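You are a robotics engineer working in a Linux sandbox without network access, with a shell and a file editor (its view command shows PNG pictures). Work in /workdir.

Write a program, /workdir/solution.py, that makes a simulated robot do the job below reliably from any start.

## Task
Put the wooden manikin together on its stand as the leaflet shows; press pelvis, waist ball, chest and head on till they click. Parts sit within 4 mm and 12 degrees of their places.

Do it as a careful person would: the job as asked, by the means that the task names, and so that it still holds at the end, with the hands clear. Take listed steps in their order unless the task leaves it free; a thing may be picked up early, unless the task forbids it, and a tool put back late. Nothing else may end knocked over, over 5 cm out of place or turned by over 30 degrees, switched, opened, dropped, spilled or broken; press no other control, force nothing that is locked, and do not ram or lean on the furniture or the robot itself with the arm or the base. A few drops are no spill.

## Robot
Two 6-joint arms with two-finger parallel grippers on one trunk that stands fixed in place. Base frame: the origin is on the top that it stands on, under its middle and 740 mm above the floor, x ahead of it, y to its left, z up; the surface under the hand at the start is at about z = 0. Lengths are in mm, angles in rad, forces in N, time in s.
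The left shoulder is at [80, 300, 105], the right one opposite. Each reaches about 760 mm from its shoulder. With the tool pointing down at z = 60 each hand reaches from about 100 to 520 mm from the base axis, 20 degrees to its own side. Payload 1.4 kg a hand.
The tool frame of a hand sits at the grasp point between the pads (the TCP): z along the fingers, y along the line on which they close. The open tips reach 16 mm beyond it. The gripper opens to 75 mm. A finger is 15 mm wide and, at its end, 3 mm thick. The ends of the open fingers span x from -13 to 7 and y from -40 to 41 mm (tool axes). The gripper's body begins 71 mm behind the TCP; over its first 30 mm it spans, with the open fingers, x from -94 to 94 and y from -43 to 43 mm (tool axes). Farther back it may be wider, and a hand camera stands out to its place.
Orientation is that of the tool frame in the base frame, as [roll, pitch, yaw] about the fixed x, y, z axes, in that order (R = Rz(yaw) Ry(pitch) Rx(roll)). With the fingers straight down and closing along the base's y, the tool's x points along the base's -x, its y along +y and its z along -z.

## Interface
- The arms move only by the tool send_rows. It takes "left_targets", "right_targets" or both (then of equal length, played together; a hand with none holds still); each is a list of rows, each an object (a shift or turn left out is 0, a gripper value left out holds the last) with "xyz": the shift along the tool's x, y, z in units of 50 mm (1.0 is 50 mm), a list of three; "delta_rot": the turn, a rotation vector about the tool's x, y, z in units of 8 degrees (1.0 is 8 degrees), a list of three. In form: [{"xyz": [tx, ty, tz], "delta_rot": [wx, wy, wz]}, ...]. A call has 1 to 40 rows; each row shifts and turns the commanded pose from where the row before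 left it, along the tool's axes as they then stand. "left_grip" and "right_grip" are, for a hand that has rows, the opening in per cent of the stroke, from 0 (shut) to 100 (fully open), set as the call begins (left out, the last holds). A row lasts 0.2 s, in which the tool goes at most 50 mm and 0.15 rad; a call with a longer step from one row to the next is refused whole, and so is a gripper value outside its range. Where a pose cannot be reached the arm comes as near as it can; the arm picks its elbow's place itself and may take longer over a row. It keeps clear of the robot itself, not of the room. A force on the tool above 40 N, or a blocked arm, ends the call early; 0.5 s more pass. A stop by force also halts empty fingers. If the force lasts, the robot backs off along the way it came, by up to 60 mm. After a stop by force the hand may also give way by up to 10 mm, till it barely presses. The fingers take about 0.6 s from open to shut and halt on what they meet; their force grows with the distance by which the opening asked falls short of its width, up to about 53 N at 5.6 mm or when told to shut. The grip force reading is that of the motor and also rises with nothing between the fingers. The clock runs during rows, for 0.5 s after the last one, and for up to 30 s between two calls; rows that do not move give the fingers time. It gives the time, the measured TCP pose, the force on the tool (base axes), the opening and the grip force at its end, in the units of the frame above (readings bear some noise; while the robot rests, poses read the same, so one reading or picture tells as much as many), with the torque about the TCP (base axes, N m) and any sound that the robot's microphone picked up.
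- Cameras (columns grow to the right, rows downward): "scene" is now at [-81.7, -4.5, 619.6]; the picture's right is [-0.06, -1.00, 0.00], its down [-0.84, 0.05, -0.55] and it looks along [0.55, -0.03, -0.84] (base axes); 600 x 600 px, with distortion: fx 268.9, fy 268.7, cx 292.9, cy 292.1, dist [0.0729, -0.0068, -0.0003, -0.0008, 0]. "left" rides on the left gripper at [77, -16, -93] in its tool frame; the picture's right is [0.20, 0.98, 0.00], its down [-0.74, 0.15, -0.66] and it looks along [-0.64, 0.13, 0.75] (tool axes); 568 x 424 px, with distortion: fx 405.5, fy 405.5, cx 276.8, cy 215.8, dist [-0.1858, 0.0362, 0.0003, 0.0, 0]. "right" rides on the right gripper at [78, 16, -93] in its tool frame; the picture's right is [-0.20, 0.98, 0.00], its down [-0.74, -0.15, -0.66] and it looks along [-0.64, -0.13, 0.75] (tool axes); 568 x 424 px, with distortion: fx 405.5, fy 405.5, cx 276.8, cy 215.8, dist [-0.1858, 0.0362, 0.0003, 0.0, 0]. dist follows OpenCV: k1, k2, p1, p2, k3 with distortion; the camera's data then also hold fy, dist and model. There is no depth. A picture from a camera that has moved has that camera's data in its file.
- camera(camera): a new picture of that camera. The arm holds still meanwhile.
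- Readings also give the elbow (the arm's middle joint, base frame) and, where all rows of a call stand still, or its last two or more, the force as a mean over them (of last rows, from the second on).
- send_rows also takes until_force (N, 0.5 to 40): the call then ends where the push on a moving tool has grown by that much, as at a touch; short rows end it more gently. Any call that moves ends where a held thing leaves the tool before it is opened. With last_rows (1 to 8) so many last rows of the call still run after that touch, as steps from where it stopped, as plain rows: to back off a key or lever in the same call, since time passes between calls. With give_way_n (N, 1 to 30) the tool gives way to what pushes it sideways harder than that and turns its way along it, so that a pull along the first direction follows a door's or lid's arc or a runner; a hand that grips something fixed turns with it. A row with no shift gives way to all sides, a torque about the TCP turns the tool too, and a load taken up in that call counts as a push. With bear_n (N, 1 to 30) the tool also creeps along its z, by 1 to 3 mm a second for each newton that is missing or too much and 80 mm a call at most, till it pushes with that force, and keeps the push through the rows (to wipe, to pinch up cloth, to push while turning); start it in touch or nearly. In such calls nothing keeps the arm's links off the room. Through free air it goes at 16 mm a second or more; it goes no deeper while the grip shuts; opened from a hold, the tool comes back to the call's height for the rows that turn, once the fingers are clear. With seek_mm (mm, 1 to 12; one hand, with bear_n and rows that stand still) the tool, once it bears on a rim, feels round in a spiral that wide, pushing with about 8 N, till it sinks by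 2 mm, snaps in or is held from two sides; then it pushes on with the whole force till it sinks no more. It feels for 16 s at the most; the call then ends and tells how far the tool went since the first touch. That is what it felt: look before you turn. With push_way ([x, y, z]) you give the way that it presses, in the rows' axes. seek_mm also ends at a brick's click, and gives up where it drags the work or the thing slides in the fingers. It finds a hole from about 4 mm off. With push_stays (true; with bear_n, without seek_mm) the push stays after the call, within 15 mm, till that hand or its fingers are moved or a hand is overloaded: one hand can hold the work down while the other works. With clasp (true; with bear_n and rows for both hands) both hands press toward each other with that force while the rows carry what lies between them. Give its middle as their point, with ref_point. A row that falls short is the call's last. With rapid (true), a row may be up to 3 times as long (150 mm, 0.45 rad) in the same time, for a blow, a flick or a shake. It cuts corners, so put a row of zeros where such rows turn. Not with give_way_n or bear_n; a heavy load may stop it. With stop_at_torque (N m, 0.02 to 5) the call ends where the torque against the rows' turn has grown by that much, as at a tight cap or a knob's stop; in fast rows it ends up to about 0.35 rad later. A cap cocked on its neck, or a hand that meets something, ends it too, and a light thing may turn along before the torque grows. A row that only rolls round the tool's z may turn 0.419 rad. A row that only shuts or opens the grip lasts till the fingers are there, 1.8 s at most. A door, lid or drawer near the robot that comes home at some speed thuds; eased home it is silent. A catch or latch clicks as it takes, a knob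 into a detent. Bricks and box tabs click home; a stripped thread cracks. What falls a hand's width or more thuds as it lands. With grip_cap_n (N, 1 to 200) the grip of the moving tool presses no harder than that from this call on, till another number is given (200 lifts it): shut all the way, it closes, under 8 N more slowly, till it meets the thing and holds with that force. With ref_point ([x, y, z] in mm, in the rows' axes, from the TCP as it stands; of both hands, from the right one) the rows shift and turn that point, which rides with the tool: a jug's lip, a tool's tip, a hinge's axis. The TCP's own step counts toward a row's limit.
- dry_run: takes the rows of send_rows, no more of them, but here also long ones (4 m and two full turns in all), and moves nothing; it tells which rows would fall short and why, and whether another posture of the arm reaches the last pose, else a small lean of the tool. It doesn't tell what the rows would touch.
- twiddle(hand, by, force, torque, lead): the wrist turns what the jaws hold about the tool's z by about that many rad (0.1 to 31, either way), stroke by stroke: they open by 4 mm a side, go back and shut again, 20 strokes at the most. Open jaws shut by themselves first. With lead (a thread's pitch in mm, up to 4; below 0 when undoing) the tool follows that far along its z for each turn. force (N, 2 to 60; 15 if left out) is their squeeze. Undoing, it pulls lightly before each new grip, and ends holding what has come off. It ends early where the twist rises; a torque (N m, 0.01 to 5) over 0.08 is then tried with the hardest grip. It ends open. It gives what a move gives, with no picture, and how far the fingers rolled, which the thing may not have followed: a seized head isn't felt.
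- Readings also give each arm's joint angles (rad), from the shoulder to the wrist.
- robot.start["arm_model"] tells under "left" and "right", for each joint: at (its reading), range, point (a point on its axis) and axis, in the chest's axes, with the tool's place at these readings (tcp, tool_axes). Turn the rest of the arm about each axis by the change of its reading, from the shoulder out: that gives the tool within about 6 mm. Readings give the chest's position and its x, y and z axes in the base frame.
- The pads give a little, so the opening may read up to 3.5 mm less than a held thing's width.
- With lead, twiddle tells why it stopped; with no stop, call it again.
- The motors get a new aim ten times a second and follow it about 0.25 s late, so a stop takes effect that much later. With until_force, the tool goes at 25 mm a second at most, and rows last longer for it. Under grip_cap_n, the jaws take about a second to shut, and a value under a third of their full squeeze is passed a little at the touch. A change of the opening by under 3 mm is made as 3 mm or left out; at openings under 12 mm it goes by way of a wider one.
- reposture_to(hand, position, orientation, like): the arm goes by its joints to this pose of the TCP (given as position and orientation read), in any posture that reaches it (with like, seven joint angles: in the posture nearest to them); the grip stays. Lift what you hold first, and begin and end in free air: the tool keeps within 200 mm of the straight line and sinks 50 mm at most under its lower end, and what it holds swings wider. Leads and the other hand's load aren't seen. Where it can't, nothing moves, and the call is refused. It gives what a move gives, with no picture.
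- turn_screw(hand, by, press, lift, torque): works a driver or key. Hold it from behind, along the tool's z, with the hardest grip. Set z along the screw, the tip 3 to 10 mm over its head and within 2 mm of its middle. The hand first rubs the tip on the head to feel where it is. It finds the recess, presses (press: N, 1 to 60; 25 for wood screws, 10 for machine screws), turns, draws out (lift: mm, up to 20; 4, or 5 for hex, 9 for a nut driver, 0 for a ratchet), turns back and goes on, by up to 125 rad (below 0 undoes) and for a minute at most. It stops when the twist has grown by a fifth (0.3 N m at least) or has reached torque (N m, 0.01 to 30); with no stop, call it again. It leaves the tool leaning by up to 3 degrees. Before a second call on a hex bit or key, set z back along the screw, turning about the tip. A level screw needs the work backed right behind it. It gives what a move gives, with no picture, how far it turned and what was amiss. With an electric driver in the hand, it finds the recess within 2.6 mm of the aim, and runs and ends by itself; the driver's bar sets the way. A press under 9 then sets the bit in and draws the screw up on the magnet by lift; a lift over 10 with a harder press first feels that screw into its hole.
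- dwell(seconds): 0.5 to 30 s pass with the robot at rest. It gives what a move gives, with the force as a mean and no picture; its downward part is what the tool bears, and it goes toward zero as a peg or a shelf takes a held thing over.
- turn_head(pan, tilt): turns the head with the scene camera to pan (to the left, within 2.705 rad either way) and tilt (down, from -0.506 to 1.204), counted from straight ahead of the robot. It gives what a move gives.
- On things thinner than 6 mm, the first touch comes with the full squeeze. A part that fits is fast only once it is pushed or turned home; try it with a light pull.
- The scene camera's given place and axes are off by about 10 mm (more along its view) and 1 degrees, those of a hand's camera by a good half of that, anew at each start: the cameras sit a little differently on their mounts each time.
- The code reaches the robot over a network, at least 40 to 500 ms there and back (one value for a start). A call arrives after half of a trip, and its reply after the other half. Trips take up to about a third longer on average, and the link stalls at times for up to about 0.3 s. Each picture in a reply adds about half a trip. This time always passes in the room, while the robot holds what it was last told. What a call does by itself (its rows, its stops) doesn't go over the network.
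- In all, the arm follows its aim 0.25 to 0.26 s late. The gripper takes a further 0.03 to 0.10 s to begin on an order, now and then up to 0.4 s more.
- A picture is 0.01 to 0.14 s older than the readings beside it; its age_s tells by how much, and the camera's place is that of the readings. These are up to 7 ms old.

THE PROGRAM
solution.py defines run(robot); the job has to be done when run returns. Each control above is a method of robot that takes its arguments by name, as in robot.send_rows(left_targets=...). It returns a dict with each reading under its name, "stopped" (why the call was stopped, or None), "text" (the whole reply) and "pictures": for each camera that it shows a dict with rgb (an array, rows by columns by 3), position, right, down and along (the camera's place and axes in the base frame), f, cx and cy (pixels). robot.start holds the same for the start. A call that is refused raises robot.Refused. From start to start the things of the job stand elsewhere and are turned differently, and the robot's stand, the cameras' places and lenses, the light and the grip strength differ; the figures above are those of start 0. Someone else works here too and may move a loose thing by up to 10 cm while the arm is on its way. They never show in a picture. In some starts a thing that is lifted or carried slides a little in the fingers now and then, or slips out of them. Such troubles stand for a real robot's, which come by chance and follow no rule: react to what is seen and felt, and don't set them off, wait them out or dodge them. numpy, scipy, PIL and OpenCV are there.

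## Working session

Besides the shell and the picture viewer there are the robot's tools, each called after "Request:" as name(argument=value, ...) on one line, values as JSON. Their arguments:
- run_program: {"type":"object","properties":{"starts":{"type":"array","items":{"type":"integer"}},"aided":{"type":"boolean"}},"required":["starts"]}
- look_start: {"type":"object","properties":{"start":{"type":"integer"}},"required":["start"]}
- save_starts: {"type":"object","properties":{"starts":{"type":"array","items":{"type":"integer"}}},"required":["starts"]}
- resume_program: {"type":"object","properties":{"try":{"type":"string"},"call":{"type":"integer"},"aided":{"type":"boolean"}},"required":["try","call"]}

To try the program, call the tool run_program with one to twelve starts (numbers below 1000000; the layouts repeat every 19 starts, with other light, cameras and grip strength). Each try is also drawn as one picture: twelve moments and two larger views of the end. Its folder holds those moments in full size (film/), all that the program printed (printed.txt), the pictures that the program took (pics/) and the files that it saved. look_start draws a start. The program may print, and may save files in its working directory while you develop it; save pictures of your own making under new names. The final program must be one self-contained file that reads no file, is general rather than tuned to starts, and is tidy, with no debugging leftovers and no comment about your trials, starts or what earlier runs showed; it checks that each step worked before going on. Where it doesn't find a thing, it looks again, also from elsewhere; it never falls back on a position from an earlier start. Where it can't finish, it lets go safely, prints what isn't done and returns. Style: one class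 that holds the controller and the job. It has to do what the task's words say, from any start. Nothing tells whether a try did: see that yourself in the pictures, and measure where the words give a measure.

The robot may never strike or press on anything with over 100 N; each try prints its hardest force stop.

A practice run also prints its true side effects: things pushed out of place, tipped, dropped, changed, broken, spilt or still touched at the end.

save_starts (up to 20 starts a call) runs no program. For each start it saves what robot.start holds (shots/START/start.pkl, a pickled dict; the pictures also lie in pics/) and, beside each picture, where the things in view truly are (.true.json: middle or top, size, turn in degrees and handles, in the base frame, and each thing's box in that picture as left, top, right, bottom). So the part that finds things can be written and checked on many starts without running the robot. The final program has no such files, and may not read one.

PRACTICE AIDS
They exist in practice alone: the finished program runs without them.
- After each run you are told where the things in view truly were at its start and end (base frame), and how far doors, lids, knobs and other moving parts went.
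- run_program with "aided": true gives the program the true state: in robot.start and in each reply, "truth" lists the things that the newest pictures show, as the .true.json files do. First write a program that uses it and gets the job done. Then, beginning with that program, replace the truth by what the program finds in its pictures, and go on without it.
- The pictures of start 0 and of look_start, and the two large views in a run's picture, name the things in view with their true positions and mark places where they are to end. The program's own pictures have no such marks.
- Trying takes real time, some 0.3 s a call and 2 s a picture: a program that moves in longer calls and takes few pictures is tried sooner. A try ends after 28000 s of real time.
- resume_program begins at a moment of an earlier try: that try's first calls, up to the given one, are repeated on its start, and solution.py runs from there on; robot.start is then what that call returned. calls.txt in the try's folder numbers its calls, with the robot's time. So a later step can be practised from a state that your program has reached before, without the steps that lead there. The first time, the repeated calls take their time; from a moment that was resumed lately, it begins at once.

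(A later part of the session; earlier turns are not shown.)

```bash
cd /workdir/dev; wc -l src/*.py; cat src/00_head.py; cat src/10_arm.py
```

```text
    96 src/00_head.py
   140 src/10_arm.py
   146 src/20_solids.py
   225 src/25_kinds.py
   112 src/30_pictures.py
   184 src/40_edges.py
   245 src/50_core.py
   311 src/60_seeing.py
   227 src/70_planning.py
   177 src/80_handling.py
    93 src/90_job.py
  1956 total
"""Puts the wooden drawing manikin together on its stand.

Lengths are in mm, angles in rad. A pose is a 4 x 4 matrix. A part's own frame has its origin in the
middle of its underside and its z along its length.
"""
from contextlib import suppress
from itertools import combinations, product
from types import SimpleNamespace as Record

import cv2
import numpy as np
from scipy import ndimage, sparse
from scipy.sparse.csgraph import connected_components
from scipy.spatial import ConvexHull, cKDTree
from scipy.spatial.distance import cdist
from scipy.spatial.transform import Rotation
from scipy.special import softmax

HANDS = ("left", "right")
SIDE = {"left": 1.0, "right": -1.0}
OTHER = {"left": "right", "right": "left"}
UP = np.array([0.0, 0.0, 1.0])


# ---------------------------------------------------------------- poses

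def turn(vector):
    """The rotation matrix of a rotation vector, or of each of several."""
    return Rotation.from_rotvec(np.asarray(vector, float)).as_matrix()


def turn_vector(matrix):
    return Rotation.from_matrix(matrix).as_rotvec()


def about(axis, angle):
    """The rotation matrix about axis 0, 1 or 2, for an angle or an array of angles."""
    angle = np.asarray(angle, float)
    i, j = (axis + 1) % 3, (axis + 2) % 3
    matrix = np.zeros(angle.shape + (3, 3))
    matrix[..., axis, axis] = 1
    matrix[..., i, i] = matrix[..., j, j] = np.cos(angle)
    matrix[..., j, i] = np.sin(angle)
    matrix[..., i, j] = -np.sin(angle)
    return matrix


def make_pose(rotation=np.eye(3), position=(0, 0, 0)):
    rotation, position = np.asarray(rotation, float), np.asarray(position, float)
    pose = np.zeros(np.broadcast_shapes(rotation.shape[:-2], position.shape[:-1]) + (4, 4))
    pose[..., :3, :3], pose[..., :3, 3], pose[..., 3, 3] = rotation, position, 1
    return pose


def shift(vector):
    return make_pose(position=vector)


def inverse(pose):
    back = np.swapaxes(pose[..., :3, :3], -1, -2)
    return make_pose(back, -(back @ pose[..., :3, 3:])[..., 0])


def carry(pose, points):
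    """Points given in a pose's frame, in the frame that the pose is given in."""
    origin = pose[:3, 3] if pose.ndim == 2 else pose[..., None, :3, 3]
    return np.asarray(points, float) @ np.swapaxes(pose[..., :3, :3], -1, -2) + origin


def nudge(pose, step):
    """The pose shifted by step[:3] and turned about its own origin by step[3:], both in the base axes."""
    return make_pose(turn(step[3:]) @ pose[:3, :3], pose[:3, 3] + step[:3])


def deviation(pose, reference):
    """The nudge that takes the reference to the pose."""
    return np.r_[pose[:3, 3] - reference[:3, 3], turn_vector(pose[:3, :3] @ reference[:3, :3].T)]


def unit(vector):
    vector = np.asarray(vector, float)
    return vector / np.maximum(np.linalg.norm(vector, axis=-1, keepdims=True), 1e-12)


def cross_matrix(vector):
    return np.cross(np.eye(3), np.asarray(vector, float)[..., None, :])


def angle_between(a, b):
    return np.arccos(np.clip(np.sum(unit(a) * unit(b), -1), -1, 1))


def heading_of(pose):
    return np.arctan2(pose[1, 0], pose[0, 0])


# ---------------------------------------------------------------- the arm

SHOULDER, UPPER_ARM, FOREARM, FOREARM_BEND, WRIST = 20.0, 264.0, 252.25, 0.2401, 74.0
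TCP_OFFSET = np.array([44.0, 0.0, 166.2])
JOINT_LOW = np.array([-2.583, -1.536, 0.45, -1.536, 0.035, -2.059])
JOINT_HIGH = np.array([3.019, 2.059, 3.054, 1.536, 3.107, 2.059])
JOINT_LEVERS = np.array([450.0, 450.0, 400.0, 270.0, 220.0, 140.0])
JOINT_SAG = np.radians([0, 0.04, 0.08, 0.24, 0.7, 0])             # per N m of load
JOINT_STIFFNESS = np.array([80, 80, 80, 10, 10, 10]) * 1e3       # N mm per rad
JOINT_PLAY = np.radians([0.115, 0.01, 0, 0, 0.055, 0.02])
LINK_MASSES = ((1, 1.47, (0, 0, 132)), (2, 0.98, (-30, 0, 122)), (3, 0.47, (0, 0, 37)),
               (4, 0.4, (0, 0, 10)), (5, 0.7, (-34, 0, -96)))

# An arm's errors: its camera's shift and turn on the mount, the joints' zeros, its foot's shift and lean.
ERROR_SPREAD = np.r_[4, 4, 8, [0.012] * 3, [0.03] * 6, [7] * 3, 0.005, 0.015]
ERROR_COUNT = len(ERROR_SPREAD)


def arm_foot(hand):
    return np.array([60.0, 300.0 * SIDE[hand], 105.0])


def link_poses(hand, joints):
    """The poses of the six links; the last is the tool's."""
    q, side = np.moveaxis(np.asarray(joints, float), -1, 0), SIDE[hand]
    steps = ((about(2, -side * q[0]), arm_foot(hand)),
             (about(1, q[1]), (SHOULDER, 0, 0)),
             (about(1, q[2]), (0, 0, UPPER_ARM)),
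             (about(1, q[3]), (-FOREARM * np.sin(FOREARM_BEND), 0, FOREARM * np.cos(FOREARM_BEND))),
             (about(0, -side * (q[4] - np.pi / 2)), (0, 0, WRIST)),
             (about(2, -side * q[5]), (0, 0, 0)))
    poses = [np.eye(4)]
    for rotation, position in steps:
        poses.append(poses[-1] @ make_pose(rotation, position))
    return poses[1:-1] + [poses[-1] @ shift(TCP_OFFSET)]


def joint_axes(hand, links):
    """Each joint's direction and a point on it."""
    side = SIDE[hand]
    ways = [links[i][..., :3, axis] * sign
            for i, (axis, sign) in enumerate(((2, -side), (1, 1), (1, 1), (1, 1), (0, -side), (2, -side)))]
    return np.stack(ways, -2), np.stack([links[i][..., :3, 3] for i in (0, 1, 2, 3, 4, 4)], -2)


def solve_joints(hand, pose):
    """The joint angles that give a tool pose; nan where it is too far."""
    rotation, side = pose[..., :3, :3], SIDE[hand]
    wrist = pose[..., :3, 3] - rotation @ TCP_OFFSET - arm_foot(hand)
    heading = np.arctan2(wrist[..., 1], wrist[..., 0])
    local = about(2, -heading) @ rotation
    pitch = (np.arctan2(local[..., 0, 2], local[..., 2, 2]) + 0.8) % (2 * np.pi) - 0.8
    swing = np.arcsin(np.clip(-local[..., 1, 2], -1, 1))
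    out = np.hypot(wrist[..., 0], wrist[..., 1]) - SHOULDER - WRIST * np.sin(pitch)
    up = wrist[..., 2] - WRIST * np.cos(pitch)
    cosine = (out ** 2 + up ** 2 - UPPER_ARM ** 2 - FOREARM ** 2) / (2 * UPPER_ARM * FOREARM)
    bend = np.arccos(np.where(np.abs(cosine) <= 1, cosine, np.nan))
    lean = np.arctan2(out, up) - np.arctan2(FOREARM * np.sin(bend), UPPER_ARM + FOREARM * np.cos(bend))
    rest = about(0, -swing) @ about(1, -pitch) @ local
    roll = np.arctan2(rest[..., 1, 0], rest[..., 0, 0])
    elbow = bend + FOREARM_BEND
    return np.stack([-side * heading, lean, elbow, pitch - lean - elbow, np.pi / 2 - side * swing, -side * roll], -1)


def joint_room(joints):
    """How far the joint nearest to its end is from it; negative where the pose is out of reach."""
    return np.nan_to_num(np.minimum(joints - JOINT_LOW, JOINT_HIGH - joints).min(-1), nan=-1.0)


def sag(hand, joints):
    """How far the joints give under the arm's own weight."""
    links = link_poses(hand, joints)
    ways, points = joint_axes(hand, links)
    torque = 0.0
    for link, mass, middle in LINK_MASSES:
        lever = (links[link] @ np.r_[middle, 1])[..., None, :3] - points
        torque = torque + (np.cross(lever, UP * -9.81e-3 * mass) * ways).sum(-1) * (np.arange(6) <= link)
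    return JOINT_SAG * torque


def foot_error(hand, errors):
    return make_pose(turn(np.r_[errors[15:], 0]), arm_foot(hand) + errors[12:15]) @ shift(-arm_foot(hand))


def true_links(hand, joints, play, errors):
    """Where the links truly are at these joint readings."""
    angles = joints + errors[6:12] + sag(hand, joints) - JOINT_PLAY * play
    foot = foot_error(hand, errors)
    return [foot @ link for link in link_poses(hand, angles)]


def true_camera(hand, joints, play, errors, mount):
    """Where the hand's camera truly is, and how that changes with each of the arm's errors."""
    links = true_links(hand, joints, play, errors)
    pose = links[-1] @ mount @ make_pose(turn(errors[3:6]), errors[:3])
    ways, points = joint_axes(hand, links)
    change = np.zeros((6, ERROR_COUNT))
    change[:3, :3] = change[3:, 3:6] = pose[:3, :3]
    change[:, 6:12] = np.r_[np.cross(ways, pose[:3, 3] - points).T, ways.T]
    change[:3, 12:15] = np.eye(3)
    change[:, 15:] = np.r_[-cross_matrix(pose[:3, 3] - arm_foot(hand)), np.eye(3)][:, :2]
    return pose, change


def joint_span(a, b):
    """About how far the hand goes between two sets of joint angles."""
    return np.linalg.norm((a - b) * JOINT_LEVERS, axis=-1)


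def connect(start, goal, is_free, chance):
    """Joint angles from start to goal with free straight lines between them, by a random tree from each; or None."""
    if is_free(start, goal):
        return [start, goal]
    trees = [[[start]], [[goal]]]
    for attempt in range(300):
        mine, theirs = trees[attempt % 2], trees[1 - attempt % 2]
        sample = mine[0][0] + (goal - start) * chance.uniform(-0.3, 0.3) * (attempt > 5)
        sample[1] -= chance.uniform(0.1, 0.6)
        sample = np.clip(sample + chance.normal(0, min(0.01 * attempt, 0.5), 6), JOINT_LOW + 0.12, JOINT_HIGH - 0.12)
        branch = min(mine, key=lambda way: joint_span(way[-1], sample))
        if is_free(branch[-1], sample):
            mine.append(branch + [sample])
            for other in sorted(theirs, key=lambda way: joint_span(way[-1], sample))[:2]:
                if is_free(sample, other[-1]):
                    return tighten((mine[-1] + other[::-1])[::-1 if attempt % 2 else 1], is_free, chance)
    return None


def tighten(path, is_free, chance):
    """The path with its corners drawn in as far as it stays free."""
    for _ in range(30):
        if len(path) > 2:
            k = chance.integers(1, len(path) - 1)
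            before, corner, after = path[k - 1:k + 2]
            drawn = corner + ((before + after) / 2 - corner) * chance.uniform(0, 1) * (chance.random(6) < 0.6)
            if len(path) > 3 and is_free(before, after):
                del path[k]
            elif is_free(before, drawn) and is_free(drawn, after):
                path[k] = drawn
    return path
```

```bash
cd /workdir/dev; cat src/50_core.py
```

```text
# ---------------------------------------------------------------- the controller and the job

ROW_SHIFT, ROW_TURN, MOST_ROWS = 50.0, np.radians(8), 40
PARK = np.radians([-25, -35, 115, 45, 90, 0])
SURVEY = {"left": np.radians([[13, -34, 106, 80, 106, -76], [52, 18, 74, 75, 131, -106], [64, 21, 63, 80, 120, -55],
                              [42, 33, 40, 70, 108, 10], [45, 6, 77, 68, 49, 56], [38, 4, 87, 78, 36, 65],
                              [36, -6, 88, 63, 48, 86], [51, 7, 86, 46, 31, 75], [25, -30, 109, 80, 76, 103],
                              [11, -9, 85, 80, 31, 80], [-12, -4, 88, 78, 34, 89], [23, -1, 123, -29, 41, 82]]),
          "right": np.radians([[4, -22, 116, 77, 32, 63], [-3, -31, 107, 65, 30, 92], [-4, -31, 107, 75, 62, 75],
                               [43, -18, 91, 78, 88, 104], [44, 5, 89, 62, 50, 87], [19, 16, 77, 61, 39, 101],
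                               [37, -7, 124, -19, 115, 82], [53, 5, 77, 80, 110, -58], [34, 23, 52, 76, 95, -46],
                               [-4, -18, 105, 65, 102, -105], [11, -27, 107, 80, 103, -106],
                               [5, -40, 119, 80, 117, -100], [42, -2, 118, -6, 142, -78]])}
UNSEEN_HEIGHT = 190.0
MAST = np.array([(0, 0, z, 45) for z in range(0, 640, 40)], float)
TRAVEL_MARGIN, CRUISING_HEIGHT = 8.0, 110.0
DOUBTFUL, STILL_THERE, FOUND, CERTAIN = 0.25, 0.33, 0.48, 0.62             # shares of a thing's outline
# How far a view may be from where the joint readings put it.
FIXED_VIEW, SURVEY_VIEW, LOOSE_VIEW = np.repeat([(0.05, 0.0002), (0.25, 0.0008), (1.2, 0.004)], 3, axis=1)
GRIP_FORCE, PRESS_FORCES = 30.0, (4, 7, 10, 13, 16, 20, 24, 28, 32)
STANDOFF, LIFT, HOVER = 40.0, 30.0, 3.5
# Ways to go about a grasp: how much wider than the part the fingers open, how much of the room round the hand is
# given up, and how far the hand then rises and draws back.
PICKING, SQUEEZING, MEETING, LEAVING, FITTING = (
    Record(spare=spare, slack=slack, rise=rise, back=back)
    for spare, slack, rise, back in ((15, 0, LIFT, 0), (8, 4.5, 9, STANDOFF), (11, 0, 0, 0), (10, 0, LIFT, 0), (7, 0, LIFT, 0)))
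MEETING_LOW, MEETING_HIGH, MEETING_STANDOFF = (170, -170, 150), (330, 130, 300), 60.0
STOPOVER_COST, HANDOVER_COST, MOST_MOVES = 1.5, 3.0, 120

Setback = RuntimeError


class ManikinBuilder:
    def __init__(self, robot):
        self.robot = robot
        self.reading = robot.start
        self.chance = np.random.default_rng(0)
        self.arms = {hand: Record(errors=np.zeros(ERROR_COUNT), play=np.zeros(6), trim=np.zeros(3), aim=self.read_pose(hand),
                                  mount=None, held=None, grasp=None, width=0.0, placing=False, barred=[], tried=[])
                     for hand in HANDS}
        self.things, self.seats, self.furniture = [], make_seats(), MAST
        self.figure = None                  # the stand with the parts that are on it
        self.clues = []                     # places at which to look for missing things
        self.clicked = False

    # ------------------------------------------------------------ readings

    def read_pose(self, hand):
        rotation = Rotation.from_euler("xyz", self.reading[hand + "_orientation"]).as_matrix()
        return make_pose(rotation, self.reading[hand + "_position"])

    def joints(self, hand):
        return solve_joints(hand, self.read_pose(hand))

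    def gap(self, hand):
        return float(self.reading[hand + "_finger_gap"])

    def links(self, hand, joints, play=0.0):
        return true_links(hand, joints, play, self.arms[hand].errors)

    def tool(self, hand):
        """Where the tool truly is."""
        return self.links(hand, self.joints(hand), self.arms[hand].play)[-1]

    def joints_for(self, hand, pose):
        """The joint readings at which the tool truly has a pose, or each of several."""
        errors = self.arms[hand].errors
        angles = solve_joints(hand, inverse(foot_error(hand, errors)) @ pose)
        return angles - errors[6:12] - sag(hand, angles)

    # ------------------------------------------------------------ moving

    def send(self, hand, aims, rest=0, **options):
        """Takes the commanded pose through some poses. A move that is cut short is a setback."""
        arm = self.arms[hand]
        aims = list(aims)
        aims += [aims[-1] if aims else arm.aim] * rest
        for first in range(0, len(aims), MOST_ROWS):
            batch = aims[first:first + MOST_ROWS]
            steps = [inverse(a) @ b for a, b in zip([arm.aim] + batch, batch)]
            rows = [{"xyz": (step[:3, 3] / ROW_SHIFT).tolist(),
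                     "delta_rot": (turn_vector(step[:3, :3]) / ROW_TURN).tolist()} for step in steps]
            before = self.joints(hand)
            self.reading = self.robot.send_rows(**{hand + "_targets": rows}, **options)
            arm.play = np.clip(arm.play + np.nan_to_num(self.joints(hand) - before) / 0.003, -1, 1)
            arm.aim = batch[-1]
            self.clicked |= any(sound in str(self.reading.get("heard")) for sound in ("snap", "click"))
            self.log_move(hand, len(rows), options)  #D
            if self.reading["stopped"] or "out of reach" in self.reading["text"]:
                arm.aim, arm.trim = self.read_pose(hand), np.zeros(3)
                raise Setback(f"the {hand} arm stopped: {self.reading['stopped'] or 'out of reach'}")

    def grip(self, hand, gap, **options):
        """Opens the fingers to a gap, or shuts them."""
        gap = min(gap, OPEN_GAP)
        if not gap or abs(gap - self.gap(hand)) > 2.5:
            self.send(hand, [], 1, **{hand + "_grip": float(100 * gap / OPEN_GAP)}, **options)

    def glide(self, hand, pose, step=10.0, rest=0):
        """Takes the tool straight to a pose."""
        arm = self.arms[hand]
        joints = self.joints_for(hand, pose)
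        if joint_room(joints) < 0:
            raise Setback(f"the {hand} arm does not reach")
        way = deviation(shift(arm.trim) @ link_poses(hand, joints)[-1], arm.aim)
        count = int(max(np.linalg.norm(way[:3]), 170 * np.linalg.norm(way[3:])) / step) + 1
        self.send(hand, [nudge(arm.aim, way * share) for share in np.arange(1, count + 1) / count], rest)

    def settle(self, hand, pose, within, step=10.0):
        """Glides to a pose and trims the command till the soft joints have truly got there."""
        for _ in range(3):
            self.glide(hand, pose, step, rest=1)
            miss = deviation(pose, self.tool(hand))[:3]
            if np.linalg.norm(miss * (1, 1, 0.45)) < within:
                break
            self.arms[hand].trim = self.arms[hand].trim + np.clip(0.7 * miss, -3, 3)

    def ease(self, hand, way, stir=0.0):
        """Shifts the command slowly. With a radius to stir by it circles on the way, so that what touches slides."""
        count = max(int(np.linalg.norm(way) / 1.2) + 1, int(4 * stir))
        shares = np.arange(1, count + 1) / count
        circles = about(2, np.arange(count) * 1.3 + self.chance.uniform(0, 7))[..., 0]
        ways = np.outer(shares, way) + circles * stir * np.sqrt(np.sin(np.pi * shares).clip(0))[:, None]
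        self.send(hand, shift(ways) @ self.arms[hand].aim, 1)

    def follow(self, hand, path, step=28.0, rest=0):
        """Goes along straight lines between joint readings."""
        arm = self.arms[hand]
        arm.trim = np.zeros(3)
        last, aims = solve_joints(hand, arm.aim), []
        for joints in path:
            fine = link_poses(hand, np.linspace(last, joints, 21))[-1]
            rates = [(np.linalg.norm(way[:3]) / step, np.linalg.norm(way[3:]) / (step * 0.0045))
                     for way in map(deviation, fine[1:], fine[:-1])]
            aims += list(link_poses(hand, np.linspace(last, joints, int(20 * np.max(rates)) + 2)[1:])[-1])
            last = joints
        try:
            self.send(hand, aims, rest)
        except Setback:
            onward = solve_joints(hand, np.array(aims))
            nearest = joint_span(onward, self.joints(hand)).argmin()
            arm.barred.append(onward[min(nearest + 2, len(aims) - 1)])
            raise
        if len(aims) > 3:
            lately = self.joints(hand) - solve_joints(hand, aims[-3])
            arm.play = np.where(np.abs(lately) > 0.012, np.sign(lately), arm.play)

    def travel(self, hand, joints, rest=0):
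        """Goes to some joint readings round all that is in the way, the other arm going aside if need be."""
        path = self.find_path(hand, self.joints(hand), joints)
        aside = None if path else self.find_path(OTHER[hand], self.joints(OTHER[hand]), PARK)
        if aside:
            self.follow(OTHER[hand], aside)
            path = self.find_path(hand, self.joints(hand), joints)
        if not path:
            raise Setback(f"the {hand} arm finds no clear way")
        self.follow(hand, path, rest=rest)

    # ------------------------------------------------------------ keeping clear

    def obstacles(self, *without):
        """The furniture and the things that no hand holds, as rows of (x, y, z, radius)."""
        return np.concatenate([self.furniture] + [as_balls(carry(thing.pose, thing.kind.skin), 0.5) for thing in self.things
                                                  if thing.pose is not None and thing not in without
                                                  and not self.holder(thing)])

    def arm_cover(self, hand, joints=None, margin=12.0):
        """An arm with its load, as rows of (x, y, z, radius)."""
        links = self.links(hand, self.joints(hand) if joints is None else joints)
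        middles, radii = arm_balls(links)
        return np.r_[np.c_[middles, radii + 15], [np.r_[arm_foot(hand) - UP * 30, 90]],
                     as_balls(carry(links[-1], hand_skin(hand, self.gap(hand))), margin),
                     as_balls(carry(links[-1], self.load(hand)), margin - 9)]

    def holder(self, thing):
        return next((hand for hand, arm in self.arms.items() if arm.held is thing), None)

    def load(self, hand):
        """Points on what a hand holds, in the tool's frame."""
        arm = self.arms[hand]
        return np.zeros((0, 3)) if arm.held is None else carry(arm.grasp, arm.held.kind.rough_skin)

    def floor(self, points, grow=4.0):
        """The height of what things rest on under each point, with the board taken as somewhat larger."""
        if self.figure is None:
            return np.full(points.shape[:-1], UNSEEN_HEIGHT)
        off_board = np.abs((points[..., :2] - self.board[:2, 3]) @ self.board[:2, :2]) - BOARD_HALF
        return np.where(np.maximum(off_board[..., 0], off_board[..., 1]) < grow, BOARD_TOP, 0.0)

    def headroom(self, hand, tools, gaps, load=np.zeros((0, 3))):
        """For each tool pose, how high hand and load are over the table."""
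        fingers, palm = hand_corners(hand, tools, gaps)
        points = np.concatenate([fingers, palm - UP * 7, carry(tools, load)], -2)
        return (points[..., 2] - self.floor(points)).min(-1)

    def clearance(self, hand, joints, gaps, balls, load=np.zeros((0, 3))):
        """For each row of joint readings, how far arm, hand and load are from some balls."""
        links = self.links(hand, joints)
        room = np.array([hand_room(hand, tool, gap, balls) for tool, gap in zip(links[-1], np.broadcast_to(gaps, len(joints)))])
        room = np.minimum(room, own_room(hand, links))
        for barred in self.arms[hand].barred:
            room = np.minimum(room, joint_span(joints, barred) / 4 - 10)
        middles, radii = arm_balls(links)
        coarse = balls[np.unique(np.round(balls[:, :3] / 16) @ (1, 1e3, 1e6), return_index=True)[1]]
        for middle, radius in zip(middles.transpose(1, 0, 2), radii):
            room = np.minimum(room, (cdist(middle, coarse[:, :3]) - coarse[:, 3]).min(1) - radius - 8)
        if len(load):
            distance, nearest = cKDTree(balls[:, :3]).query(carry(links[-1], load))
            room = np.minimum(room, (distance - balls[nearest, 3]).min(1))
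        return room

    def find_path(self, hand, start, goal):
        """A list of joint readings that rises, crosses over the loose things and sinks to the goal, or None."""
        balls = np.r_[self.obstacles(), self.arm_cover(OTHER[hand])]
        gap, load = self.gap(hand), self.load(hand)

        def room(joints):
            return np.minimum(self.clearance(hand, joints, gap, balls, load),
                              self.headroom(hand, self.links(hand, joints)[-1], gap, load) - level)

        def is_free(a, b):
            line = np.linspace(a, b, int(joint_span(a, b) / 9) + 2)
            needed = np.minimum(TRAVEL_MARGIN, (margins + 0.1 * joint_span(line[:, None], ends)).min(1))
            return all((room(line[k::4]) >= needed[k::4]).all() for k in range(min(4, len(line))))

        level, ends = 0.0, np.array([start, goal])
        margins, raised, heights = room(ends) - 1, [], []
        if margins[1] < -1:
            return None
        for end in ends:
            tool = self.links(hand, end)[-1]
            height = self.headroom(hand, tool, gap, load)
            for rise in np.linspace(max(CRUISING_HEIGHT - height, 0) if self.figure else 0, 0, 4):
                joints = self.joints_for(hand, shift(UP * rise) @ tool) if rise else end
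                if not rise or joint_room(joints) > 0.05 and is_free(end, joints):
                    break
            raised.append(joints)
            heights.append(height + rise)
        level, ends = max(min(*heights, CRUISING_HEIGHT) - 30, 0), np.array(raised)
        margins = np.minimum(room(ends) - 1, TRAVEL_MARGIN)
        between = connect(*ends, is_free, self.chance)
        return between and [joints for joints, last in zip([*between, goal], [start, *between])
                            if joints is goal or joint_span(joints, last) > 1]
```

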